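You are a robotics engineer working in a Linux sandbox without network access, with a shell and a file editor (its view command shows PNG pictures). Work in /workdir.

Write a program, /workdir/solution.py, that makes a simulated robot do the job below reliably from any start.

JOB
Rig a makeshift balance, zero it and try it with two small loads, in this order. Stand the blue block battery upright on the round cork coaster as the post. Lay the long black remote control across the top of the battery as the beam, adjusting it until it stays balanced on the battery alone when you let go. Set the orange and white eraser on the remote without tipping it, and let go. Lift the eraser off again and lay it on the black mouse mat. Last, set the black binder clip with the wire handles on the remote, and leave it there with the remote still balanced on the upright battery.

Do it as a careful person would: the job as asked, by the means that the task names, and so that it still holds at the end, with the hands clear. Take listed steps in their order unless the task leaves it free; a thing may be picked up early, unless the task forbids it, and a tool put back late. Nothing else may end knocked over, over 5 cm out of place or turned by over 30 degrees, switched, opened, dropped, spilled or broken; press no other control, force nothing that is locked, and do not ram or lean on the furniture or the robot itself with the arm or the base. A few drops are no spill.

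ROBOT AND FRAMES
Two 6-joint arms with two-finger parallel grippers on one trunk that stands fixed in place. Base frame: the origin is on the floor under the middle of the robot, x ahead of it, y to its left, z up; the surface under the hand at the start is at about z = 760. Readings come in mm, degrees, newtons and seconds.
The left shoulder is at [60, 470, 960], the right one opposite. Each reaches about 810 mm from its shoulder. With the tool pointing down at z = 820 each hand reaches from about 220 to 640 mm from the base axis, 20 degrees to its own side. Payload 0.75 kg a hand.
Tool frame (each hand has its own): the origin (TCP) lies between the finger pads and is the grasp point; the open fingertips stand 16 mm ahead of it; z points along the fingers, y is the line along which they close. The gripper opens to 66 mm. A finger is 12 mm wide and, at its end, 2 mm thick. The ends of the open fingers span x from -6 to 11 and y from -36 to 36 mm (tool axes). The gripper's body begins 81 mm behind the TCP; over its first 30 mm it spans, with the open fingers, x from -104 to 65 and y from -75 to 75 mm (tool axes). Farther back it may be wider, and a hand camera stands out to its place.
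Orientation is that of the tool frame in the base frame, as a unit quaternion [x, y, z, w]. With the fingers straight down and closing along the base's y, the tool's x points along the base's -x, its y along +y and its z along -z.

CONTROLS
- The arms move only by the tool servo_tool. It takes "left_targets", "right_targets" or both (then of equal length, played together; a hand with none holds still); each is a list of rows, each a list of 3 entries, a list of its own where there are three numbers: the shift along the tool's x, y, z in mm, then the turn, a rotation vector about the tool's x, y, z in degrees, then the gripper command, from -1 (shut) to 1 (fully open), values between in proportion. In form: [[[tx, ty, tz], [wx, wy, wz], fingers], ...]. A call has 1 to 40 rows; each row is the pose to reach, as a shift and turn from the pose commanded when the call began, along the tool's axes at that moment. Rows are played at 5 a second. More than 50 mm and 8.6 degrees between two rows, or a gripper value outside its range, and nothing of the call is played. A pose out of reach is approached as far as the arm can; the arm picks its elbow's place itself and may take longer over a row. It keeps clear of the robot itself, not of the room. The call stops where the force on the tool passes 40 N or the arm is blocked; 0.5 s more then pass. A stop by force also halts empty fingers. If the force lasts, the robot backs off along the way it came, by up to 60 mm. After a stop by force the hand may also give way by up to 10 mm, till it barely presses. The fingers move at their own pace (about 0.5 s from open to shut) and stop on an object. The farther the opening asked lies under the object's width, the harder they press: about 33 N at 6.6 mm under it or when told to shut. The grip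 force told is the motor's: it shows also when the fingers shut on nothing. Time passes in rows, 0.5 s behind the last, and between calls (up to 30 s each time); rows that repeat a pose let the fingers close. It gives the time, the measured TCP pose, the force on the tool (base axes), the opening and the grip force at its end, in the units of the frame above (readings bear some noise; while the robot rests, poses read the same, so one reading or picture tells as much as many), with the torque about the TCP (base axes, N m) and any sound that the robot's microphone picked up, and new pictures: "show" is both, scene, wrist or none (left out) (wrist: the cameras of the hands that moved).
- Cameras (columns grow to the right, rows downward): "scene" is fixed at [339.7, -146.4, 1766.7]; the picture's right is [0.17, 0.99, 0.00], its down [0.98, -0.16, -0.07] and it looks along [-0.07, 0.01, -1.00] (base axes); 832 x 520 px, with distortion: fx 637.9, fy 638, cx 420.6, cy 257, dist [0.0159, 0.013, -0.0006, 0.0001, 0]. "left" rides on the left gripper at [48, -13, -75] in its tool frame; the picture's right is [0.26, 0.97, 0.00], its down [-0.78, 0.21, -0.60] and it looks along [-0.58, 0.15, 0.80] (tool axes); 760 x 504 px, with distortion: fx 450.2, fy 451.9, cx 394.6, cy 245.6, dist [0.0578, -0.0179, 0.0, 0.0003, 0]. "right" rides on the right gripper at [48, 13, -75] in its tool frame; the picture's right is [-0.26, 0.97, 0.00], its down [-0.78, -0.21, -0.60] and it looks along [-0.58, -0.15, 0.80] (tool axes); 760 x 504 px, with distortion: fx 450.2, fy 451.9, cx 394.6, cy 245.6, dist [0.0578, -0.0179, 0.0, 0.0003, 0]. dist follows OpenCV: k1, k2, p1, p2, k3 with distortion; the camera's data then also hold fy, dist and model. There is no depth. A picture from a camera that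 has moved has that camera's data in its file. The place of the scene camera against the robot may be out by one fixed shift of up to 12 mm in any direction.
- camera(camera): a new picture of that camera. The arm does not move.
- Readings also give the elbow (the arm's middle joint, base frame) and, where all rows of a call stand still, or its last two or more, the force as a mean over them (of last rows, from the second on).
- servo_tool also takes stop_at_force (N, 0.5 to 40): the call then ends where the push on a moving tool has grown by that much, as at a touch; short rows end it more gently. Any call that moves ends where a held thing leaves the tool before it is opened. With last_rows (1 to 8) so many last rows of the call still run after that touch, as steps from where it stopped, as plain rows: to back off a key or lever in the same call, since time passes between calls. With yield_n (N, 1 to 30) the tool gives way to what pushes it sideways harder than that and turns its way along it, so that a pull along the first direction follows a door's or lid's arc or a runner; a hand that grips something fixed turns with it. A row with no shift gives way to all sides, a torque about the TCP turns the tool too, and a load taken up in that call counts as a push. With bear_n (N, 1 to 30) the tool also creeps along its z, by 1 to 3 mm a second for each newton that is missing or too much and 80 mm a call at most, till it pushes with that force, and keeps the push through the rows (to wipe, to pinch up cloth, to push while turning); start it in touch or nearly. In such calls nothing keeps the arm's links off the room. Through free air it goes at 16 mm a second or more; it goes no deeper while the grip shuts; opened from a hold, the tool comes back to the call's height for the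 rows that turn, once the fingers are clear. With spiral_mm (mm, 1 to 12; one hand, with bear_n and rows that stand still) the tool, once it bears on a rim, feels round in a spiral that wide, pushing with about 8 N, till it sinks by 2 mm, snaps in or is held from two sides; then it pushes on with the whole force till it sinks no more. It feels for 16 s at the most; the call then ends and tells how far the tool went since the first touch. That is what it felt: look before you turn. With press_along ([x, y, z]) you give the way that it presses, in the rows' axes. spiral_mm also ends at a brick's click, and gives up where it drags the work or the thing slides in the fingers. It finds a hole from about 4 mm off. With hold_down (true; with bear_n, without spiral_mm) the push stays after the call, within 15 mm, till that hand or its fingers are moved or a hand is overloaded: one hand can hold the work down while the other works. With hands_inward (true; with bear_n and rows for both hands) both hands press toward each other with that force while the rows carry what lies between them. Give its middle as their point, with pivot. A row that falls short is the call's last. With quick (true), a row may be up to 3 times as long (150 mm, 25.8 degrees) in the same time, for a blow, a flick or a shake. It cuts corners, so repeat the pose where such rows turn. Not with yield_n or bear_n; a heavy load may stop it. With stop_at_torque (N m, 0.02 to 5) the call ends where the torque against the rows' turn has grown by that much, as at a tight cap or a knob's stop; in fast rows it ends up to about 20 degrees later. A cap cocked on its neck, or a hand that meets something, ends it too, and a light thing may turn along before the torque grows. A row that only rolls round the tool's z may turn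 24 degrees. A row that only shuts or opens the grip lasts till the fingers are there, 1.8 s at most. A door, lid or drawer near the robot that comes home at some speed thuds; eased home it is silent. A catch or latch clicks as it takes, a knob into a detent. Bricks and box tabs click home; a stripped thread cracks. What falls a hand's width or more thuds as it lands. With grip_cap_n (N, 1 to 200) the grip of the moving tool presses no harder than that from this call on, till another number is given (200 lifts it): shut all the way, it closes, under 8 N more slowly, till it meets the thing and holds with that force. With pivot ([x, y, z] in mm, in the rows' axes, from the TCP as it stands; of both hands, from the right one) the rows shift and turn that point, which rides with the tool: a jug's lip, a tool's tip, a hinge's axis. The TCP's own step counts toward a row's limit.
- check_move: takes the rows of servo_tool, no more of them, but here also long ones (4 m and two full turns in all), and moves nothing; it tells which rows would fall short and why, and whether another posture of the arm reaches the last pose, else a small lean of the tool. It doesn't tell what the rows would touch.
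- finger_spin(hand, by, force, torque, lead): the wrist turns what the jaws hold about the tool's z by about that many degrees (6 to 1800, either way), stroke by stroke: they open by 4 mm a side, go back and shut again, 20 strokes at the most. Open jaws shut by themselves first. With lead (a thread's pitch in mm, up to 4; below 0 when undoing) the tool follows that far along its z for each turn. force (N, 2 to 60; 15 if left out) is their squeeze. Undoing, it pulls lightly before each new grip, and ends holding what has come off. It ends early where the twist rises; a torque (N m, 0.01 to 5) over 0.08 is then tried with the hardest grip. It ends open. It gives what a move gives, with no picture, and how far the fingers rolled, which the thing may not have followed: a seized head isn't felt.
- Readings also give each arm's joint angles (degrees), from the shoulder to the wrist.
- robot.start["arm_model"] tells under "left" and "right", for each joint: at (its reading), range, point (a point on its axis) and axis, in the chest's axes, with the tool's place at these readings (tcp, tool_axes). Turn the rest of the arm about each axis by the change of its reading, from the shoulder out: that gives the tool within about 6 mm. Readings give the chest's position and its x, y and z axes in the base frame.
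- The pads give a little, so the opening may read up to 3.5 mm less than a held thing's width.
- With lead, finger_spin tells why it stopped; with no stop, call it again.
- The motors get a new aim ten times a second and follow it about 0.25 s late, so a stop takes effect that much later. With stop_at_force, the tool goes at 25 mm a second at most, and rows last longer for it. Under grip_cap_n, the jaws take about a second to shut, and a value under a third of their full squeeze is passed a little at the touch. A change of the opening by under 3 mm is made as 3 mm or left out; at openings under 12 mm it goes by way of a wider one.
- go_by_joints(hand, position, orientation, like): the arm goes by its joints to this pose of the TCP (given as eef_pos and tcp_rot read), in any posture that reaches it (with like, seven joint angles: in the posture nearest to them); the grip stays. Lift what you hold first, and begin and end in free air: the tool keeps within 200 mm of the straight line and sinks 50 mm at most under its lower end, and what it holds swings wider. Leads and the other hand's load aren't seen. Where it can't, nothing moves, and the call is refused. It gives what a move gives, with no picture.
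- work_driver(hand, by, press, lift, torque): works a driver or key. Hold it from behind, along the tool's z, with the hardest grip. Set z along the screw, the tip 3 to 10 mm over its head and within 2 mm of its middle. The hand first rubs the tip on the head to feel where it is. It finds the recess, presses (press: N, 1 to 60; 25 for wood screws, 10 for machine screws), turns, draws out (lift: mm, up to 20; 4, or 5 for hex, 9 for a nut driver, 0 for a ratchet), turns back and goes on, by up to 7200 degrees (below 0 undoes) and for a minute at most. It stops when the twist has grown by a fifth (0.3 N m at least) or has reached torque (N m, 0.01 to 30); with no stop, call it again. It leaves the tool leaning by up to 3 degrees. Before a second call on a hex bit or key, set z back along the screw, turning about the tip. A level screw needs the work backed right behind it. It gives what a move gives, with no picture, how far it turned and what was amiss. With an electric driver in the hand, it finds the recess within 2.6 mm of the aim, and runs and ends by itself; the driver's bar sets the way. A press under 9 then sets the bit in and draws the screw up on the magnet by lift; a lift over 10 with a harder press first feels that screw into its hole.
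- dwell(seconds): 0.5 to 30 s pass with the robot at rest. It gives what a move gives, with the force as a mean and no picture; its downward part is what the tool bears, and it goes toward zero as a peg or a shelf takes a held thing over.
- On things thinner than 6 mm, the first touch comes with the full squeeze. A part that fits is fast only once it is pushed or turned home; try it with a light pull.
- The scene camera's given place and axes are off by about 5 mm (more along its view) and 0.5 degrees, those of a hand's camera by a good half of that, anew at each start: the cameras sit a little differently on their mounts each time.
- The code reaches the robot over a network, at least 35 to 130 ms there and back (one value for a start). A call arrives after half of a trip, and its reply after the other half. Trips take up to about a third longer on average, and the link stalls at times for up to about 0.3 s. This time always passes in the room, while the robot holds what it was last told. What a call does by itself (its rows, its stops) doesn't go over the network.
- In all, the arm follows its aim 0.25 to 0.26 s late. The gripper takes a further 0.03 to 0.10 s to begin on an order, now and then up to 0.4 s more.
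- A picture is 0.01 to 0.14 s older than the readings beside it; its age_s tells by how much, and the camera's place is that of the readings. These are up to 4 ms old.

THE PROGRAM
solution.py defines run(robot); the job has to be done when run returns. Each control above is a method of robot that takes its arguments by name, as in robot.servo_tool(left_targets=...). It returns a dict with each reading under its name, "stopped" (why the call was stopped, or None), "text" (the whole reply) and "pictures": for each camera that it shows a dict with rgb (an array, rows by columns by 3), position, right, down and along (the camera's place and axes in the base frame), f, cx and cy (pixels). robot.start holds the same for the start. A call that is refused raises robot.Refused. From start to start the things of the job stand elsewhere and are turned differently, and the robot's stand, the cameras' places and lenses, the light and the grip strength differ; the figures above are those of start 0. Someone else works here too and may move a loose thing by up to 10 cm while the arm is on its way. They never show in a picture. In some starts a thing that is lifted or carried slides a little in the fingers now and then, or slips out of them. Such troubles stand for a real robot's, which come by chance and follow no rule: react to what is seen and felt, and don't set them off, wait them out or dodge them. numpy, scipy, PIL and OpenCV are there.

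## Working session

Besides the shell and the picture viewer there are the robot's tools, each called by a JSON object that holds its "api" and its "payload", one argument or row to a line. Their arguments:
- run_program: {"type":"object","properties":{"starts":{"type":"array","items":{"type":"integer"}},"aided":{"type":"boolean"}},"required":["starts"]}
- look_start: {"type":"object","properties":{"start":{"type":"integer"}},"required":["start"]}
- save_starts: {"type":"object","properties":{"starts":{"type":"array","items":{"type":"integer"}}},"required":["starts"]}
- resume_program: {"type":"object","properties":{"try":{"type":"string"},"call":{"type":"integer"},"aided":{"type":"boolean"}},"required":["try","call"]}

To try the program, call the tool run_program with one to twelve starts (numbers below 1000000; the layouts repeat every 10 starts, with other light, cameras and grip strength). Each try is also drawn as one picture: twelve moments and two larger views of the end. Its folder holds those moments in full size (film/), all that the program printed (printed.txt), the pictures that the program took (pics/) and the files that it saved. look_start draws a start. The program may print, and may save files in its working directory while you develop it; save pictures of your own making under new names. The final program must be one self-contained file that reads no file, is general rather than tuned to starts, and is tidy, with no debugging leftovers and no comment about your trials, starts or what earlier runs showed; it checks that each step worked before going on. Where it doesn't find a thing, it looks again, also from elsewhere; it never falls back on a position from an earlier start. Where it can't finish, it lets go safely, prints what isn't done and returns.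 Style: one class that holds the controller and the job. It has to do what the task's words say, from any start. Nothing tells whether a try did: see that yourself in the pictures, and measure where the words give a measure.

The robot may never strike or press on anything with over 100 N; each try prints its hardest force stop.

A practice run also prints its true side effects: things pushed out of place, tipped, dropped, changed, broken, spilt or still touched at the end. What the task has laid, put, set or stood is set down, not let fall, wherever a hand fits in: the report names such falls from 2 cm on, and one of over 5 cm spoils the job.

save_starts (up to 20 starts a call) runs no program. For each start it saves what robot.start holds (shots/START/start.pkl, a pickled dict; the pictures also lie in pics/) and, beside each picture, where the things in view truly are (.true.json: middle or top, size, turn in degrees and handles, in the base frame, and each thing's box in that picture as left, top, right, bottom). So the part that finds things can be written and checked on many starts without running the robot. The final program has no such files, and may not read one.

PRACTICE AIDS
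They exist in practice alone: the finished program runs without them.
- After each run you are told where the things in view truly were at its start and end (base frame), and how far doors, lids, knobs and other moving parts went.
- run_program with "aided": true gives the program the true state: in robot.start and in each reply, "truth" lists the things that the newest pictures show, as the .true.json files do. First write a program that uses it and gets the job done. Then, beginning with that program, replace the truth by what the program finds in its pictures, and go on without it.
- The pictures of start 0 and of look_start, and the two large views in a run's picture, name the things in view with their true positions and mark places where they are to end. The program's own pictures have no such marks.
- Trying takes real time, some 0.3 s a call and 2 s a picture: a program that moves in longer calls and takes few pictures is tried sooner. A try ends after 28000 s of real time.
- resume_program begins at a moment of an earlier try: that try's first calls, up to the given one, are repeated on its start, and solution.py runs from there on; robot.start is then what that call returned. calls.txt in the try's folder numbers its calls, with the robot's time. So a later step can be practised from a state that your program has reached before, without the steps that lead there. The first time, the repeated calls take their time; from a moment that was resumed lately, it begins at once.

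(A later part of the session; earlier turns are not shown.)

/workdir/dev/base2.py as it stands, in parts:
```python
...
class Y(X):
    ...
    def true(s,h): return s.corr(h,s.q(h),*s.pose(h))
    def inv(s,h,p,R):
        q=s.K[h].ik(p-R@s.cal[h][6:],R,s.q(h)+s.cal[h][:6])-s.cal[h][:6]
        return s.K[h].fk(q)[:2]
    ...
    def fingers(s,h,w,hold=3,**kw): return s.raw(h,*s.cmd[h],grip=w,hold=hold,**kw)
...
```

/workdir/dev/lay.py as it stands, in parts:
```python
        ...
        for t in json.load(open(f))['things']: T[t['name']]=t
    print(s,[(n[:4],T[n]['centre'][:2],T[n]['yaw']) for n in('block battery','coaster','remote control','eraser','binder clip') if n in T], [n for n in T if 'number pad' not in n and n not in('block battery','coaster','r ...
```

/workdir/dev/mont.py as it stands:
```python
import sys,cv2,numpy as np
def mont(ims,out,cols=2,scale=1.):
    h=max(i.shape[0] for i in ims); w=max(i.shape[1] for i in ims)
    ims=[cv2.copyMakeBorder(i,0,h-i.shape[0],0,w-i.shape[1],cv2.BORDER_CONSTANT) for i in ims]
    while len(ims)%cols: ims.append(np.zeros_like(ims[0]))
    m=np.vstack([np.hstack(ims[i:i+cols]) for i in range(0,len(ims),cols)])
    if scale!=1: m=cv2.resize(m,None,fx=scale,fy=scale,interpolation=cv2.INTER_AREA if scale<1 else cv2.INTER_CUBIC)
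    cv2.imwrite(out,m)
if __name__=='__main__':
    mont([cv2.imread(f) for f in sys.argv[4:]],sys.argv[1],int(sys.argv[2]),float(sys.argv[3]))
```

View /tmp/m.png

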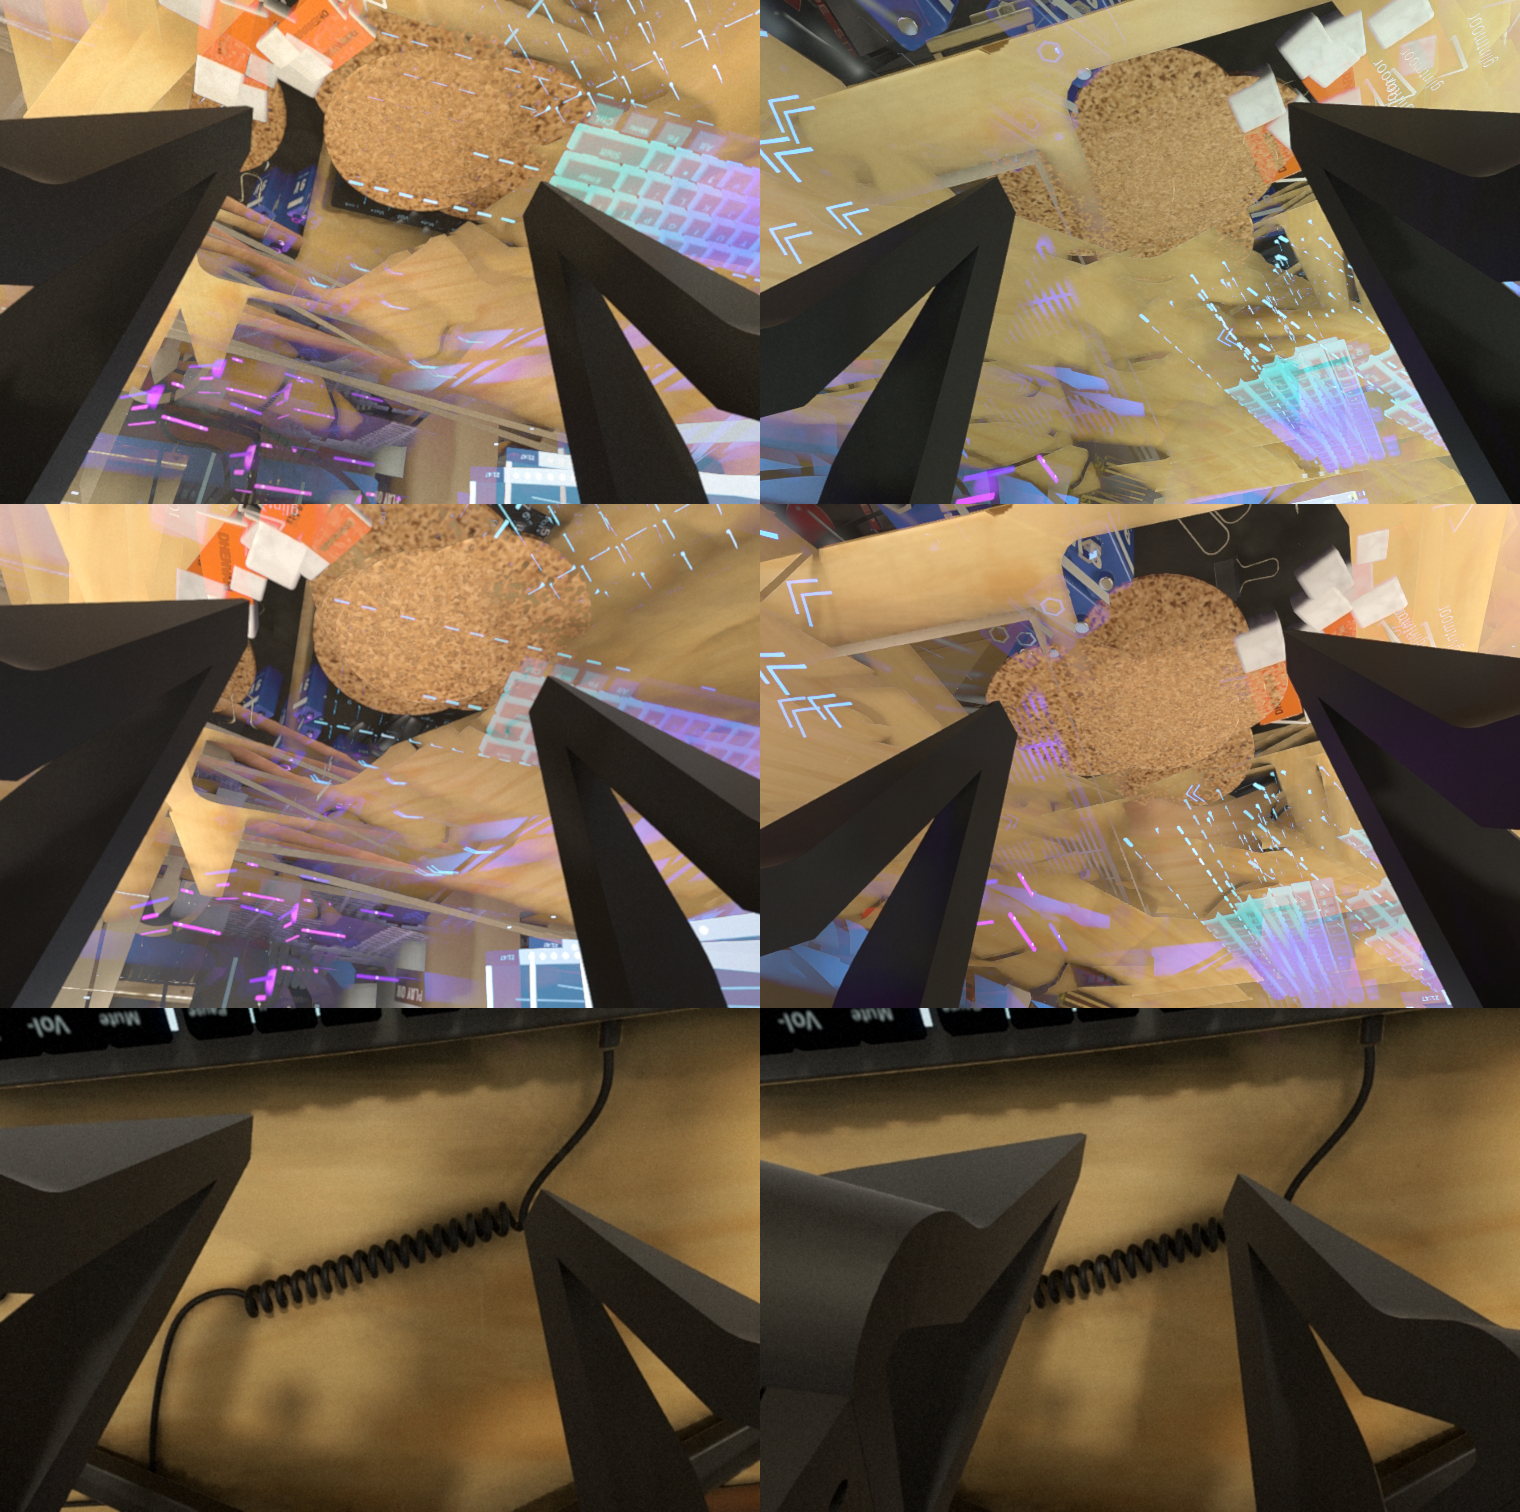

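```bash
mkdir -p /workdir/src; cd /workdir; cat > src/p1_helpers.py <<'E'
"""Rig a balance from a battery and a remote control, and try it with two loads.

Lengths are in mm and angles in degrees. Poses are 4 x 4 matrices. A thing's frame lies in
the middle of its underside, with z up and y along the way the fingers close on it. A hand's
frame lies between the fingertips, with x the way its camera looks and z up the fingers.
"""
from types import SimpleNamespace as Record

import cv2
import numpy as np
from numpy.linalg import inv, norm
from scipy.ndimage import gaussian_filter1d
from scipy.spatial import ConvexHull
from scipy.spatial.transform import Rotation

RAD = np.pi / 180


# ---------------------------------------------------------------- poses

def frame(shift=(0, 0, 0), turn=(0, 0, 0)):
    pose = np.eye(4)
    pose[:3, :3] = cv2.Rodrigues(np.array(turn, float) * RAD)[0]
    pose[:3, 3] = shift
    return pose


def small(change):
    """The pose that six numbers (shift, turn) stand for."""
    return frame(change[:3], change[3:])


def numbers(pose):
    return np.r_[pose[:3, 3], Rotation.from_matrix(pose[:3, :3]).as_rotvec(degrees=True)]


def from_axes(position, axes):
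    pose = frame(position)
    left, _, right = np.linalg.svd(np.array(axes, float).T)
    pose[:3, :3] = left @ right
    return pose


def facing(position, heading, lean=0):
    """An upright pose with x along the heading; a lean tips a hand's fingers that way."""
    return frame(position, (0, 0, heading)) @ frame(turn=(0, -lean, 0))


def raised(pose, height):
    return frame((0, 0, height)) @ pose


def heading_of(pose):
    return np.arctan2(-pose[0, 1], pose[1, 1]) / RAD


def tilt_of(pose):
    return np.arccos(np.clip(pose[2, 2], -1, 1)) / RAD


def wrap(angle, period=360):
    return (angle + period / 2) % period - period / 2


def place(pose, points):
    return np.asarray(points, float) @ pose[:3, :3].T + pose[:3, 3]


def adjoint(pose):
    """Turns small motions given in the pose's own axes into motions about the origin."""
    turn = pose[:3, :3]
    return np.block([[turn, np.cross(pose[:3, 3], turn.T).T * RAD], [np.zeros((3, 3)), turn]])


def unit(vectors):
    return vectors / (norm(vectors, axis=-1, keepdims=True) + 1e-12)


# ---------------------------------------------------------------- shapes

def edge_rows(start, end, one_side, other_side, spacing):
    """Samples of an edge: point, direction and the normals of the faces on both sides."""
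    start, end = np.array(start, float), np.array(end, float)
    count = max(1, round(norm(end - start) / spacing))
    return [(start + (end - start) * (k + 0.5) / count, unit(end - start), one_side, other_side)
            for k in range(count)]


def block(length, width, height, corner, rounding, spacing):
    """A block with round upright corners and rounded edges."""
    radius = corner - rounding
    steps = np.linspace(0, 90, int(2 * np.sqrt(radius)) + 1)
    ring = [(sx * (length / 2 - corner) + radius * np.cos((90 * k + step) * RAD),
             sy * (width / 2 - corner) + radius * np.sin((90 * k + step) * RAD))
            for k, (sx, sy) in enumerate([(1, 1), (-1, 1), (-1, -1), (1, -1)]) for step in steps]
    corners = np.array([(x, y, z) for x, y in ring for z in (rounding, height - rounding)])
    hull, rows = ConvexHull(corners), []
    faces = hull.equations[:, :3]
    for one, others in enumerate(hull.neighbors):
        for k, other in enumerate(others):
            if other > one and faces[one] @ faces[other] < 0.99999:
                ends = corners[np.delete(hull.simplices[one], k)]
                rows += edge_rows(*ends, faces[one], faces[other], spacing)
    return dict(edges=np.array(rows), rounding=rounding, size=np.array([length, width, height]))


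def wireframe(lines, spacing):
    """Lines that show from every side; outward is away from each line's own middle."""
    rows = []
    for line in np.array(lines, dtype=object) if False else lines:
        line = np.array(line, float)
        for start, end in zip(line, line[1:]):
            outward = (start + end) / 2 - line.mean(axis=0)
            rows += edge_rows(start, end, outward, np.zeros(3), spacing)
    return dict(edges=np.array(rows), rounding=0)


def finger_lines(gap):
    """Each finger's outline from the camera: near edge, tip and far edge."""
    return [np.array([(-15.5, side * (gap / 2 + 21), 50), (-5.2, side * gap / 2, 0),
                      (5.2, side * gap / 2, 0), (21.8, side * (gap / 2 + 4), 50)]) for side in (-1, 1)]


BRIGHT, DARK, BLUE = (1, 0, 0), (-1, 0, 0), (-1, 0, 1)
THINGS = {
    'mouse mat': Record(**block(274, 320, 3, 22, 0, 5), colour=DARK, period=180),
    'coaster': Record(**block(100, 100, 6, 50, 0, 5), colour=BRIGHT, period=1),
    'battery': Record(**block(18, 26, 45, 2, 2, 1.2), colour=BLUE, period=180),
    'remote control': Record(**block(175, 46, 16, 12, 3, 3), colour=DARK, period=180),
    'eraser': Record(**block(62, 22, 12, 1.5, 1.5, 1.5), colour=BRIGHT, period=180),
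}


# ---------------------------------------------------------------- pictures

def project(view, points):
    """Pixels of points that are given in the camera's own axes."""
    x, y = (points[..., k] / np.maximum(points[..., 2], 1) for k in (0, 1))
    k1, k2, p1, p2, k3 = view.distortion
    r2 = np.minimum(x * x + y * y, 2)
    swell = 1 + r2 * (k1 + r2 * (k2 + r2 * k3))
    return np.stack([x * swell + 2 * p1 * x * y + p2 * (r2 + 2 * x * x),
                     y * swell + 2 * p2 * x * y + p1 * (r2 + 2 * y * y)], -1) * view.focal + view.centre


def sample(image, pixels):
    grid = pixels.astype(np.float32).reshape(len(pixels), -1, 2)
    return cv2.remap(image, grid, None, cv2.INTER_LINEAR).reshape(pixels.shape[:-1] + image.shape[2:])


def silhouette(shape, eye):
    """The points of a shape's outline as seen from the eye, and their outward normals."""
    points, along, one, other = shape.edges.transpose(1, 0, 2)
    sight = eye - points
    shows = (one * sight).sum(1) * (other * sight).sum(1) <= 0
    normals = unit(np.cross(along, sight))
    normals *= np.where((normals * (one + other)).sum(1) < 0, -1, 1)[:, None]
    return (points + shape.rounding * normals)[shows], normals[shows]


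def match_edges(view, shape, pose, reach):
    """Looks for the shape's outline within reach pixels of where the pose puts it.

    Gives the misses in pixels, how they change with the pose, and the number of points in sight.
    """
    eye = inv(pose) @ view.pose
    points, normals = silhouette(shape, eye[:3, 3])
    local = place(inv(eye), points)
    pixels = project(view, local)
    seen = (local[:, 2] > 30) & (sample(view.free, pixels) > 0.99)
    if not seen.any():
        return np.zeros(0), np.zeros((0, 6)), 0
    points, normals, local, pixels = points[seen], normals[seen], local[seen], pixels[seen]
    across = normals @ eye[:3, :2]
    steps = np.arange(-reach - 3, reach + 3.1, 0.5)
    lines = pixels[:, None] + steps[:, None] * unit(across)[:, None]
    profile = sample(view.rgb, lines) @ np.array(shape.colour or BRIGHT, np.float32)
    strength = -2 * gaussian_filter1d(profile, 2, order=1, mode='nearest')
    if shape.colour is None:
        strength = 3 * np.hypot(strength, 5 * gaussian_filter1d(profile, 2.5, order=2, mode='nearest'))
    strength *= (sample(view.free, lines + 3 * unit(across)[:, None]) > 0.99) & (sample(view.free, lines - 3 * unit(across)[:, None]) > 0.99)
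    best = (strength * (1 - 0.5 * (steps / reach) ** 2))[:, 6:-6].argmax(axis=1) + 6
    before, peak, after = (strength[np.arange(len(best)), best + k] for k in (-1, 0, 1))
    found = (peak > 5) & (np.minimum(before, after) > 0) & (before + after < 2 * peak)
    miss = steps[best] + np.clip(0.25 * (after - before) / np.maximum(2 * peak - before - after, 1e-6), -1, 1)
    slopes = normals * (view.focal[0] / local[:, 2] / norm(across, axis=1))[:, None]
    return miss[found], np.c_[slopes, np.cross(points, slopes) * RAD][found], len(points)


def robust_step(miss, slopes, scale, drift, spread):
    """The change of parameters that explains most misses and keeps the drift within its spread."""
    step = np.zeros(len(drift))
    for _ in range(4):
        weighted = slopes.T / (scale ** 2 + (miss - slopes @ step) ** 2)
        step = np.linalg.solve(weighted @ slopes + np.diag(spread ** -2.), weighted @ miss - drift / spread ** 2)
    return step


def fit_outline(view, shape, start, spread, reaches):
    """Draws a pose onto the picture's edges. Gives it, the matched share and the points in sight."""
    pose = start
    for reach in reaches:
        miss, slopes, count = match_edges(view, shape, pose, reach)
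        pose = pose @ small(robust_step(miss, slopes, reach / 5, numbers(inv(start) @ pose), np.array(spread, float)))
    miss, _, count = match_edges(view, shape, pose, 3)
    return pose, (abs(miss) < 1.2).sum() / max(count, 1), count


def search(view, shape, centre, radius):
    """The level pose near centre whose outline best fits the picture seen as a plan, and its score."""
    span = norm(shape.edges[:, 0, :2], axis=1).max()
    cell = max(1.0, np.sqrt(span) / 4.5)
    level = shape.size[2] / 2 if shape.colour else 1
    eye = view.pose[:3, 3] - centre
    stretch = shape.size[2] * norm(eye[:2]) / eye[2]
    rim, room = int((1.2 * span + stretch) / cell) + 4, int(radius / cell)
    axis = np.arange(-rim - room, rim + room + 1) * cell
    grid = np.dstack(np.meshgrid(axis, axis, [level], indexing='ij')) + centre
    pixels = project(view, place(inv(view.pose), grid))
    layer = view.rgb @ np.array(shape.colour or BRIGHT, np.float32)
    layer = cv2.GaussianBlur(layer, (0, 0), 0.4 * cell * view.focal[0] / norm(eye))
    plan = cv2.GaussianBlur(sample(layer, pixels), (0, 0), 0.9 if shape.colour else 0.5)
    rise = cv2.Sobel(plan, cv2.CV_32F, 0, 1) + 1j * cv2.Sobel(plan, cv2.CV_32F, 1, 0)
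    rise *= cv2.erode(sample(view.free, pixels), np.ones((5, 5))) > 0.99
    field = -rise / np.hypot(abs(rise), 40) if shape.colour else rise ** 2 / (abs(rise) ** 2 + 12 ** 2)
    field = cv2.GaussianBlur(np.dstack([field.real, field.imag]).astype(np.float32), (0, 0), 0.7)
    best = (None, -1)
    for heading in np.arange(0, shape.period, 2 * cell / span / RAD):
        turn = facing((0, 0, 0), heading)
        points, normals = (place(turn, part) for part in silhouette(shape, eye @ turn[:3, :3]))
        points = eye + (points - eye) * ((level - eye[2]) / (points[:, 2] - eye[2]))[:, None]
        cells = np.clip(np.rint(points[:, :2] / cell).astype(int), -rim, rim) + rim
        angles = np.arctan2(normals[:, 1], normals[:, 0]) * (1 if shape.colour else 2)
        template = np.zeros((2 * rim + 1, 2 * rim + 1, 2), np.float32)
        np.add.at(template, tuple(cells.T), np.c_[np.cos(angles), np.sin(angles)] / len(cells))
        _, score, _, (column, row) = cv2.minMaxLoc(cv2.matchTemplate(field, template, cv2.TM_CCORR))
        if score > best[1]:
            best = (facing(centre + cell * np.array([row - room, column - room, 0]), heading), score)
    return best
E
sed -i 's/for line in np.array(lines, dtype=object) if False else lines:/for line in lines:/' src/p1_helpers.py
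cat > dev/t_scene.py <<'E'
import sys,pickle,json,time; sys.path.insert(0,'/workdir/src')
from p1_helpers import *
np.set_printoptions(suppress=True,linewidth=190,precision=1,floatmode='fixed',sign=' ')
def mkview(p):
    rgb=p['rgb'].astype(np.float32)
    return Record(rgb=rgb,pose=from_axes(p['position'],[p['right'],p['down'],p['along']]),focal=np.array([p['f'],p['fy']]),centre=np.array([p['cx'],p['cy']]),distortion=p['dist'],free=np.ones(rgb.shape[:2],np.float32))
TN={'mouse mat':'mouse mat','coaster':'coaster','battery':'block battery','remote control':'remote control','eraser':'eraser','binder clip':'binder clip'}
def truths(s):
    import glob; T={}
    for f in glob.glob(f'shots/{s%10}/pics/*.true.json')+glob.glob(f'shots/{s%10+10}/pics/*.true.json'):
        for t in json.load(open(f))['things']: T[t['name']]=t
    return T
if __name__=='__main__':
  for s in range(20):
    v=mkview(pickle.load(open(f'shots/{s}/start.pkl','rb'))['pictures']['scene']); T=truths(s); o='%2d'%s; t0=time.time()
    for n in THINGS:
        if n in('mouse mat','remote control'): p,sc=search(v,THINGS[n],np.array([420,0,760.]),300)
        else: p,sc=search(v,THINGS[n],mat[:3,3]+[0,0,3],180)
        if n=='mouse mat': mat=p
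        t=T[TN[n]]; o+=' |%s %.2f %4.0f %4.0f %3.0f'%(n[:3],sc,*(p[:2,3]-t['centre'][:2]),wrap(heading_of(p)-t['yaw']-(0 if n=='eraser' else 90),THINGS[n].period))
    print(o,'%.1fs'%(time.time()-t0))
E
python3 dev/t_scene.py
```

```text
 0 |mou 0.84  -10  -12   0 |coa 0.97  -12  -10   0 |bat 0.80   -9  -14   9 |rem 0.73  167  132   6 |era 0.95  -12  -11  -3 1.7s
 1 |mou 0.70   15    1  -1 |coa 0.86   12   -1   0 |bat 0.78   12   -4   0 |rem 0.65   21    2  -1 |era 0.95   11   -1   1 1.8s
 2 |mou 0.97   -1  -15   0 |coa 0.98   -2  -14   0 |bat 0.80   -3  -16   0 |rem 0.73  193   80  -4 |era 0.96   -4  -15   1 1.7s
 3 |mou 0.80    2   17   1 |coa 0.64   -1   14   0 |bat 0.80    1   15  -4 |rem 0.91   -0   16  -1 |era 0.93    2   15  -3 1.6s
 4 |mou 0.79   -1    8   0 |coa 0.98   -1    8   0 |bat 0.75   -2    7  -4 |rem 0.77    1    9  -1 |era 0.95   -2    8   1 1.7s
 5 |mou 0.77   -5  -14   1 |coa 0.98   -5  -14   0 |bat 0.80   -5  -16   0 |rem 0.88   -6  -14   3 |era 0.95   -5  -15   1 1.7s
 6 |mou 0.81   -8   14   1 |coa 0.98  -10   14   0 |bat 0.73   -9   13   0 |rem 0.97   -9   14   1 |era 0.93   -9   13  -3 1.6s
 7 |mou 0.97   12    5  -1 |coa 0.98   13    5   0 |bat 0.74   10    2   0 |rem 0.71   20    8  -4 |era 0.97   10    4   1 1.9s
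 8 |mou 0.95    3    5   0 |coa 0.97    2    2   0 |bat 0.72    1    1   0 |rem 0.68    5    3   1 |era 0.95    1    2   1 1.8s
 9 |mou 0.95   18   10   0 |coa 0.98   16   11   0 |bat 0.77   15    9   9 |rem 0.75  203  156  11 |era 0.96   14   10   1 1.7s
10 |mou 0.84   -1    4   1 |coa 0.73    1    4   0 |bat 0.87    0    2   0 |rem 0.94   -1    6   1 |era 0.95   -0    4  -3 1.8s
11 |mou 0.76   18    1   0 |coa 0.99   15    2   0 |bat 0.85   15    0   0 |rem 0.70  208   95  -4 |era 0.96   14    1   1 1.8s
12 |mou 0.96    6   -8   1 |coa 0.98    2   -7   0 |bat 0.75    2   -9   0 |rem 0.72  195   93  -4 |era 0.96    0   -7   1 1.9s
13 |mou 0.74   12   10   0 |coa 0.99   10   12   0 |bat 0.78   10   10  -4 |rem 0.90   10   11  -1 |era 0.95   10   11  -3 2.1s
14 |mou 0.77    8    8   0 |coa 0.73    7    8   0 |bat 0.77    7    8   9 |rem 0.63    8    7   1 |era 0.95    8    8   1 1.8s
15 |mou 0.96    2    5   0 |coa 0.98    3    5   0 |bat 0.75    1    3   9 |rem 0.77    4    6   0 |era 0.97    1    4   1 1.9s
16 |mou 0.85    1   -5   0 |coa 0.78    1   -6   0 |bat 0.72    1   -8   0 |rem 0.86    4   -5   1 |era 0.95    2   -6  -3 2.1s
17 |mou 0.81    3    5   1 |coa 0.98    3    6   0 |bat 0.83    2    7   0 |rem 0.86    4    8  -1 |era 0.95    3    7  -3 1.8s
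18 |mou 0.91   -4   -2   0 |coa 0.98   -5   -3   0 |bat 0.87   -4   -4   0 |rem 0.64   -3   -3   1 |era 0.95   -4   -3  -3 1.8s
19 |mou 0.87   -1   -5   0 |coa 0.98   -2   -3   0 |bat 0.76   -3   -7   0 |rem 0.60    4   -2   6 |era 0.70   -4  -18   1 1.8s
```

```bash
cd /workdir; cat > src/p2_ctl.py <<'E'


class BalanceJob:
    """Drives both arms, reads the cameras and does the job."""

    def __init__(self, robot):
        self.robot = robot
        self.arms = [self.new_arm(name, robot.start) for name in ('left', 'right')]
        self.left, self.right = self.arms
        self.poses = {}
        self.survey_views = []

    # ------------------------------------------------------------ arm model

    def new_arm(self, name, start):
        model, chest = start['arm_model'][name], np.array(start['chest position'])
        points = np.array(model['point'])[JOINTS] + chest
        arm = Record(name=name, points=points, axes=unit(np.array(model['axis'], float)[JOINTS]),
                     zero=np.array(model['at'])[JOINTS], shoulder=points[1],
                     home=from_axes(model['tcp'] + chest, model['tool_axes']),
                     errors=np.zeros(len(ARM_ERRORS)), mounts=[], opening=66, load=None,
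                     lead={side: BAND_MIDDLE + side * BAND_HALF for side in (-1, 1)})
        self.take_readings(arm, start)
        arm.command, arm.aim = arm.tool, arm.q
        picture = start['pictures'][name]
        arm.mount = inv(arm.tool) @ self.camera_as_given(picture)
        arm.fingers = inv(arm.mount) @ TOOL_TO_HAND
        return arm

    def take_readings(self, arm, reply):
        axes = Rotation.from_quat(reply[arm.name + '_tcp_rot']).as_matrix().T
        arm.tool = from_axes(reply[arm.name + '_eef_pos'], axes)
        arm.q = self.solve(arm, arm.tool, np.array(reply[arm.name + '_joint angles'])[JOINTS])
        arm.gap = reply[arm.name + '_finger_gap']

    @staticmethod
    def chain(arm, q):
        """The tool's pose at these joint angles, and how each joint moves it."""
        pose, motions = np.eye(4), []
        for point, axis, angle in zip(arm.points, arm.axes, q - arm.zero):
            turned = pose[:3, :3] @ axis
            motions.append(np.r_[np.cross(place(pose, point), turned) * RAD, turned])
            pose = pose @ frame(point, axis * angle) @ frame(-point)
        return pose @ arm.home, np.array(motions).T

    def solve(self, arm, tool, q):
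        """The joint angles near q that bring the tool to a pose."""
        for _ in range(30):
            pose, motions = self.chain(arm, q)
            miss = numbers(inv(pose) @ tool)
            if norm(miss) < 1e-3:
                break
            slopes = np.linalg.solve(adjoint(pose), motions)
            step = np.linalg.solve(slopes.T @ slopes + 1e-4 * np.eye(6), slopes.T @ miss)
            q = q + step / max(1, abs(step).max() / 15)
        return q

    @staticmethod
    def base_of(arm):
        return frame(arm.shoulder) @ small(arm.errors[6:12]) @ frame(-arm.shoulder)

    def camera_at(self, arm, q):
        """Where the hand's camera truly is, and how that changes with the arm's errors."""
        tool, motions = self.chain(arm, q + arm.errors[:6])
        camera = self.base_of(arm) @ tool @ arm.mount @ small(arm.errors[12:])
        return camera, np.c_[motions, adjoint(frame(arm.shoulder)), adjoint(camera)]

    def hand(self, arm):
        return self.camera_at(arm, arm.q)[0] @ arm.fingers

    def joints_for(self, arm, hand, near):
        tool = inv(self.base_of(arm)) @ hand @ inv(arm.mount @ small(arm.errors[12:]) @ arm.fingers)
        return self.solve(arm, tool, near + arm.errors[:6]) - arm.errors[:6]

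    # ------------------------------------------------------------ pictures

    @staticmethod
    def camera_as_given(picture):
        return from_axes(picture['position'], [picture[axis] for axis in ('right', 'down', 'along')])

    def view_of(self, picture, arm=None):
        rgb = picture['rgb'].astype(np.float32)
        free = np.zeros(rgb.shape[:2], np.float32)
        free[2:-2, 2:-2] = 1
        view = Record(rgb=rgb, free=free, arm=arm, pose=self.camera_as_given(picture),
                      focal=np.array([picture['f'], picture['fy']]), distortion=picture['dist'],
                      centre=np.array([picture['cx'], picture['cy']]))
        if arm:
            view.q, view.pose = arm.q, self.camera_at(arm, arm.q)[0]
            view.free = free * (1 - self.finger_mask(view, arm))
        return view

    @staticmethod
    def finger_mask(view, arm):
        mask = np.zeros(view.free.shape, np.uint8)
        for line in finger_lines(arm.gap):
            near, corner, other, far = project(view, place(arm.fingers, line))
            ends = [tip + 1000 * unit(end - tip) for tip, end in ((corner, near), (other, far))]
            cv2.fillPoly(mask, [np.int32([ends[0], corner, other, ends[1], sum(ends) - corner])], 1)
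        return cv2.dilate(mask, np.ones((9, 9)))

    # ------------------------------------------------------------ calibration

    def fit_fingers(self, arm):
        """Finds the fingers in the camera's frame: they alone stay dark in all its pictures."""
        views = [view for view in self.survey_views if view.arm is arm]
        free = np.zeros_like(views[0].free)
        free[2:-2, 2:-2] = 1
        view = Record(**dict(vars(views[0]), rgb=np.max([view.rgb for view in views], axis=0), free=free, pose=np.eye(4)))
        shape = Record(**wireframe(finger_lines(arm.gap), 1), colour=DARK)
        arm.fingers, share, _ = fit_outline(view, shape, arm.fingers, (4, 4, 4, 0.3, 0.3, 0.3), (35, 25, 15, 8, 4, 3))
        return share

    def calibrate(self, reaches):
        """Fits both arms' errors, the mat and the coaster to the edges in all survey pictures."""
        views, marks, size = self.survey_views, ('mouse mat', 'coaster'), len(ARM_ERRORS)
        spread = np.r_[ARM_ERRORS, ARM_ERRORS, np.tile(MARK_SPREAD, 2), np.tile(VIEW_SPREAD, len(views))]
        for reach in reaches:
            misses, rows = [], []
            for index, view in enumerate(views):
                camera, motions = self.camera_at(view.arm, view.q)
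                view.pose = camera @ small(view.slack)
                for k, name in enumerate(marks):
                    pose = self.poses[name]
                    miss, slopes, view.seen[name] = match_edges(view, THINGS[name], pose, reach if view is views[-1] else 4)
                    view.matched[name] = (abs(miss) < 1).sum()
                    by_camera = -slopes @ inv(adjoint(pose))
                    row = np.zeros((len(miss), len(spread)))
                    row[:, size * (view.arm is self.right):][:, :size] = by_camera @ motions
                    row[:, 2 * size + 6 * k:][:, :6] = slopes
                    row[:, 2 * size + 12 + 6 * index:][:, :6] = by_camera @ adjoint(view.pose)
                    misses.append((miss, np.full(len(miss), (reach if view is views[-1] else 3) / 5)))
                    rows.append(row)
            drift = np.concatenate([arm.errors for arm in self.arms] + [np.zeros(12)] + [view.slack for view in views])
            miss, scale = np.concatenate(misses, axis=1)
            step = robust_step(miss, np.vstack(rows), scale, drift, spread)
            for arm, change in zip(self.arms, step[:2 * size].reshape(2, -1)):
                arm.errors = arm.errors + change
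            changes = step[2 * size:].reshape(-1, 6)
            for name, change in zip(marks, changes):
                self.poses[name] = self.poses[name] @ small(change)
            for view, change in zip(views, changes[2:]):
                view.slack = view.slack + change

    def add_survey_view(self, view):
        first = not any(other.arm is view.arm for other in self.survey_views)
        view.slack, view.seen, view.matched = np.zeros(6), {}, {}
        if first:
            coaster = self.poses['coaster'][:3, 3]
            pose, score = search(view, THINGS['coaster'], coaster, 80)
            if score < 0.45:
                return False
            view.slack[:3] = (coaster - pose[:3, 3]) @ view.pose[:3, :3]
        self.survey_views.append(view)
        self.calibrate((30, 20, 12, 6, 3))
        return True
E
cat > src/p1b_const.py <<'E'


JOINTS = [0, 1, 3, 4, 5, 6]
TOOL_TO_HAND = frame((4, 0, 14), (0, 180, 0))
BAND_MIDDLE = np.array([0, -0.6, 0.1, 0, -0.25, 0])
BAND_HALF = np.array([0.08, 1.1, 0.25, 0.06, 0.2, 0.04])
ARM_ERRORS = np.r_[1.5, 1.5, 1.5, 3, 3, 3, 2, 2, 5, 0.3, 0.3, 0.3, 3, 3, 3, 0.3, 0.3, 0.3]
MARK_SPREAD = np.r_[20, 20, 1e-3, 1e-3, 1e-3, 2]
VIEW_SPREAD = np.r_[0.4, 0.4, 0.4, 0.1, 0.1, 0.1]
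E
cat > dev/off.py <<'E'
import sys,pickle,json,time,glob
exec(''.join(open(f).read() for f in sorted(glob.glob('/workdir/src/p[0-9]*.py'))))
sys.path.insert(0,'/workdir/dev'); from mont import mont
np.set_printoptions(suppress=True,linewidth=190,precision=2,floatmode='fixed',sign=' ')
TN={'mouse mat':'mouse mat','coaster':'coaster','battery':'block battery','remote control':'remote control','eraser':'eraser','binder clip':'binder clip'}
def things(L):
    T={}
    for d in L:
        for t in d.get('truth',[]): T.setdefault(t['name'],t)
    return T
def tpose(T,n):
    t=T[TN[n]]; return facing([*t['centre'][:2],t['foot_top_z'][0]],t['yaw']+(0 if n=='eraser' else 90))
def draw(view,items,gam=.7):
    im=np.ascontiguousarray((255*(view.rgb/255)**gam).astype(np.uint8)[...,::-1])
    for shape,pose in items:
        eye=inv(pose)@view.pose; P,_=silhouette(shape,eye[:3,3]); Q=place(inv(eye),P)
        for u in project(view,Q[Q[:,2]>20]): cv2.circle(im,tuple((u*16).astype(int)),10,(0,255,0),-1,cv2.LINE_AA,4)
    return im
def calibrated(run,N=8,verbose=False):
    L=pickle.load(open(run+'/log.pkl','rb')); job=BalanceJob(Record(start=L[0])); T=things(L)
    sv=job.view_of(L[0]['pictures']['scene'])
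    job.poses['mouse mat']=search(sv,THINGS['mouse mat'],np.array([420,0,760.]),300)[0]
    job.poses['coaster']=search(sv,THINGS['coaster'],job.poses['mouse mat'][:3,3]+[0,0,3],180)[0]
    allv=[]
    for arm in (job.right,job.left):
        D=[d for d in L[1:] if arm.name in d.get('pictures',{}) and arm.name+'_eef_pos' in d]
        for d in D[:N]:
            job.take_readings(arm,d); t0=time.time(); v=job.view_of(d['pictures'][arm.name],arm); ok=job.add_survey_view(v)
            if verbose: print(d['tag'],ok,v.matched,v.seen,'%.1f'%(time.time()-t0))
        f0=arm.fingers; sh=job.fit_fingers(arm)
        if verbose: print(arm.name,'share %.2f'%sh,numbers(inv(f0)@arm.fingers),'in tool',numbers(inv(TOOL_TO_HAND)@arm.mount@small(arm.errors[12:])@arm.fingers))
    job.calibrate((3,3))
    for arm in job.arms:
        for d in L[1:]:
            if arm.name in d.get('pictures',{}) and arm.name+'_eef_pos' in d:
                job.take_readings(arm,d); v=job.view_of(d['pictures'][arm.name],arm); v.tag=d['tag']; allv.append(v)
    return job,T,allv
if __name__=='__main__':
    for run in sys.argv[1:]:
        job,T,V=calibrated(run,8,True)
        for a in job.arms: print(a.errors)
        print('slack sd',np.std([v.slack for v in job.survey_views],0))
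        print(numbers(job.poses['mouse mat']),numbers(job.poses['coaster']))
        E={'left':[],'right':[]}
        for v in V:
            p,sh,n=fit_outline(v,THINGS['coaster'],job.poses['coaster'],(5,5,.01,.01,.01,.01),(8,4,3))
            if n>30: E[v.arm.name].append((p-job.poses['coaster'])[:2,3])
        for h in E: print(h,len(E[h]),np.mean(E[h],0),np.std(E[h],0),abs(np.array(E[h])).max(0))
E
python3 dev/off.py runs/004_start0 runs/004_start7
```

```text
R0 False {} {} 0.0
R1 True {'mouse mat': np.int64(69), 'coaster': np.int64(35)} {'mouse mat': 98, 'coaster': 58} 0.0
R2 True {'mouse mat': np.int64(65), 'coaster': np.int64(33)} {'mouse mat': 89, 'coaster': 58} 0.0
R3 True {'mouse mat': np.int64(79), 'coaster': np.int64(45)} {'mouse mat': 90, 'coaster': 58} 0.0
R4 True {'mouse mat': np.int64(72), 'coaster': np.int64(42)} {'mouse mat': 85, 'coaster': 58} 0.1
R5 True {'mouse mat': np.int64(65), 'coaster': np.int64(38)} {'mouse mat': 70, 'coaster': 50} 0.1
R6 True {'mouse mat': np.int64(74), 'coaster': np.int64(46)} {'mouse mat': 95, 'coaster': 58} 0.1
R7 True {'mouse mat': np.int64(78), 'coaster': np.int64(42)} {'mouse mat': 94, 'coaster': 58} 0.1
right share 0.92 [-1.70 -2.56 -3.67 -0.40 -0.21 -0.16] in tool [ 0.33  0.86 -3.26 -0.15 -0.13 -0.12]
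L0 True {'mouse mat': np.int64(127), 'coaster': np.int64(48)} {'mouse mat': 151, 'coaster': 58} 0.1
L1 True {'mouse mat': np.int64(93), 'coaster': np.int64(41)} {'mouse mat': 126, 'coaster': 47} 0.1
L2 True {'mouse mat': np.int64(104), 'coaster': np.int64(51)} {'mouse mat': 134, 'coaster': 58} 0.1
L3 True {'mouse mat': np.int64(107), 'coaster': np.int64(54)} {'mouse mat': 140, 'coaster': 58} 0.2
L4 True {'mouse mat': np.int64(131), 'coaster': np.int64(51)} {'mouse mat': 161, 'coaster': 58} 0.2
L5 True {'mouse mat': np.int64(93), 'coaster': np.int64(48)} {'mouse mat': 118, 'coaster': 52} 0.2
L6 True {'mouse mat': np.int64(140), 'coaster': np.int64(50)} {'mouse mat': 165, 'coaster': 58} 0.2
L7 True {'mouse mat': np.int64(127), 'coaster': np.int64(51)} {'mouse mat': 157, 'coaster': 58} 0.2
left share 0.86 [ 1.10 -0.23 -4.02  0.03  0.09 -0.14] in tool [-0.94  1.08  0.01 -0.09 -0.22 -0.13]
[-0.89  0.20  0.27  2.86 -1.29 -0.68 -0.01  0.95  1.36 -0.07 -0.32  0.04  2.11  0.61 -4.29 -0.27 -0.15 -0.13]
[-0.99 -0.47  0.33  1.93 -1.17 -0.64  0.07 -0.89  0.33  0.28  0.25 -0.04  3.48  1.29 -0.10  0.10  0.19  0.09]
slack sd [ 0.15  0.14  0.24  0.04  0.03  0.04]
[ 425.73 -142.85  760.00   -0.01   -0.01  178.57] [434.60 -60.54 763.00  -0.00   0.00  -3.07]
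left 20 [-0.07  0.13] [ 0.28  0.38] [ 0.62  0.94]
right 20 [ 0.32  0.24] [ 0.44  0.70] [ 1.07  1.70]
R0 True {'mouse mat': np.int64(60), 'coaster': np.int64(39)} {'mouse mat': 89, 'coaster': 58} 0.0
R1 True {'mouse mat': np.int64(61), 'coaster': np.int64(40)} {'mouse mat': 97, 'coaster': 58} 0.0
R2 True {'mouse mat': np.int64(53), 'coaster': np.int64(39)} {'mouse mat': 89, 'coaster': 58} 0.0
R3 True {'mouse mat': np.int64(63), 'coaster': np.int64(40)} {'mouse mat': 89, 'coaster': 58} 0.1
R4 True {'mouse mat': np.int64(61), 'coaster': np.int64(51)} {'mouse mat': 83, 'coaster': 58} 0.1
R5 True {'mouse mat': np.int64(65), 'coaster': np.int64(34)} {'mouse mat': 70, 'coaster': 47} 0.1
R6 True {'mouse mat': np.int64(71), 'coaster': np.int64(46)} {'mouse mat': 94, 'coaster': 58} 0.1
R7 True {'mouse mat': np.int64(72), 'coaster': np.int64(42)} {'mouse mat': 98, 'coaster': 58} 0.1
right share 0.96 [ 4.39 -3.63 -3.33 -0.39 -0.05 -0.08] in tool [ 0.75  1.51 -2.42 -0.05 -0.16 -0.03]
L0 True {'mouse mat': np.int64(124), 'coaster': np.int64(49)} {'mouse mat': 159, 'coaster': 58} 0.1
L1 True {'mouse mat': np.int64(86), 'coaster': np.int64(39)} {'mouse mat': 123, 'coaster': 45} 0.1
L2 True {'mouse mat': np.int64(100), 'coaster': np.int64(50)} {'mouse mat': 133, 'coaster': 58} 0.2
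L3 True {'mouse mat': np.int64(104), 'coaster': np.int64(52)} {'mouse mat': 140, 'coaster': 58} 0.2
L4 True {'mouse mat': np.int64(124), 'coaster': np.int64(49)} {'mouse mat': 164, 'coaster': 58} 0.2
L5 True {'mouse mat': np.int64(88), 'coaster': np.int64(50)} {'mouse mat': 118, 'coaster': 57} 0.2
L6 True {'mouse mat': np.int64(133), 'coaster': np.int64(48)} {'mouse mat': 163, 'coaster': 58} 0.2
L7 True {'mouse mat': np.int64(124), 'coaster': np.int64(50)} {'mouse mat': 157, 'coaster': 58} 0.2
left share 0.91 [-2.51  0.22 -2.88 -0.18  0.21 -0.04] in tool [ 0.09  1.12  0.39 -0.16 -0.08 -0.04]
[ 0.56  0.03 -0.40 -0.83 -1.48 -0.25 -0.09 -0.54 -2.67 -0.10 -0.01 -0.02  0.29  3.65 -1.11 -0.29 -0.05 -0.03]
[-0.16 -0.83  0.74 -1.48 -0.71 -2.62  0.15  0.62 -4.29  0.25  0.13 -0.01  2.80 -2.90 -3.87 -0.02  0.31  0.17]
slack sd [ 0.13  0.15  0.27  0.04  0.04  0.04]
[474.85 -95.11 760.00  -0.01  -0.01 178.12] [484.36 -12.84 763.00  -0.00   0.00  -1.43]
left 20 [-0.02 -0.04] [ 0.32  0.39] [ 0.78  0.90]
right 20 [ 0.17  0.05] [ 0.51  0.38] [ 1.42  0.84]
```

```bash
cd /workdir; cat > dev/shapefit.py <<'E'
import sys; sys.path.insert(0,'/workdir/dev')
from off import *
from scipy.optimize import minimize
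name=sys.argv[1]; P0={'battery':[18,26,45,2,2,0],'eraser':[62,22,12,1.5,1.5,0],'coaster':[100,100,6,50,.01,0],'mouse mat':[274,320,3,22,.01,0],'remote control':[175,46,16,12,3,0]}[name]
for run in sys.argv[2:]:
    job,T,V=calibrated(run,20); V=job.survey_views
    off=job.poses['coaster'][:3,3]-tpose(T,'coaster')[:3,3]; p0=frame(off)@tpose(T,name)
    if name in job.poses: p0=job.poses[name]
    sp={'battery':1.2,'eraser':1.5}.get(name,4)
    def mk(z):
        c=min(z[3],min(z[0],z[1])/2); r=min(abs(z[4]),c,z[2]/2-.01)
        return Record(**block(z[0],z[1],z[2],c,r,sp),colour=THINGS[name].colour)
    sh=mk(P0)
    for reach in(12,8,5,3):
        M=[match_edges(v,sh,p0,reach) for v in V]
        p0=p0@small(robust_step(np.concatenate([m[0] for m in M]),np.vstack([m[1] for m in M]),reach/5,np.zeros(6),np.array([9,9,.01,.01,.01,9])))
    V=[v for v in V if match_edges(v,sh,p0,3)[2]>25][:24]
    def cost(z):
        s=mk(z); p=p0@frame((z[6],z[7],z[5]),(0,0,z[8])); M=[match_edges(v,s,p,3) for v in V]
        m=np.concatenate([a[0] for a in M]); n=sum(a[2] for a in M)
        return 1-(1/(1+(m/.6)**2)).sum()/n
    z0=np.r_[P0,0,0,0.]; r=minimize(cost,z0,method='Nelder-Mead',options=dict(initial_simplex=np.vstack([z0,z0+np.eye(9)*.8]),maxfev=700))
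    print(run,len(V),'%.3f -> %.3f'%(cost(z0),r.fun),r.x,flush=True)
    z=r.x; s=mk(z); p=p0@frame((z[6],z[7],z[5]),(0,0,z[8])); out=[]
    V.sort(key=lambda v:norm(v.pose[:3,3]-p[:3,3]))
    for v in V[:12]:
        c=place(inv(v.pose)@p,[0,0,z[2]/2]); uv=project(v,c); k=190/(norm(z[:3])*.6*450/c[2]); 
        im=cv2.warpAffine(np.ascontiguousarray((255*(v.rgb/255)**.7).astype(np.uint8)[...,::-1]),np.array([[k,0,190-k*uv[0]],[0,k,190-k*uv[1]]]),(380,380),flags=cv2.INTER_CUBIC)
        eye=inv(p)@v.pose; P,_=silhouette(s,eye[:3,3])
        for u in (project(v,place(inv(eye),P))-uv)*k+190: cv2.circle(im,tuple((u*16).astype(int)),16,(0,255,0),-1,cv2.LINE_AA,4)
        out.append(im[::-1,::-1])
    mont(out[:8],f'/tmp/{name[:3]}.png',4)
E
(python3 dev/shapefit.py battery runs/004_start0 runs/004_start7; python3 dev/shapefit.py 'mouse mat' runs/004_start7) > /tmp/a.txt 2>&1 & (python3 dev/shapefit.py eraser runs/004_start0 runs/004_start7;python3 dev/shapefit.py coaster runs/004_start7) > /tmp/b.txt 2>&1; wait; cat /tmp/a.txt /tmp/b.txt; python3 dev/mont.py /tmp/m.png 1 .8 /tmp/bat.png /tmp/era.png /tmp/coa.png
```

```text
runs/004_start0 24 0.437 -> 0.327 [17.90 26.70 45.80  2.85  2.00 -0.66  0.06 -0.02 -0.53]
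runs/004_start7 24 0.442 -> 0.354 [17.88 26.89 45.49  3.02  1.97 -0.62  0.18  0.02 -0.26]
runs/004_start7 24 0.243 -> 0.240 [274.15 320.12   3.00  21.76  -0.14   0.01  -0.04   0.04   0.00]
runs/004_start0 24 0.475 -> 0.403 [61.55 22.49 12.49  1.44  1.64 -0.47  0.01  0.08  0.05]
runs/004_start7 24 0.485 -> 0.420 [62.07 22.39 12.15  1.65  1.80 -0.26 -0.02  0.12 -0.10]
runs/004_start7 24 0.344 -> 0.294 [100.14 100.02   5.99  50.65   0.45   0.02  -0.05   0.02  -0.70]
```

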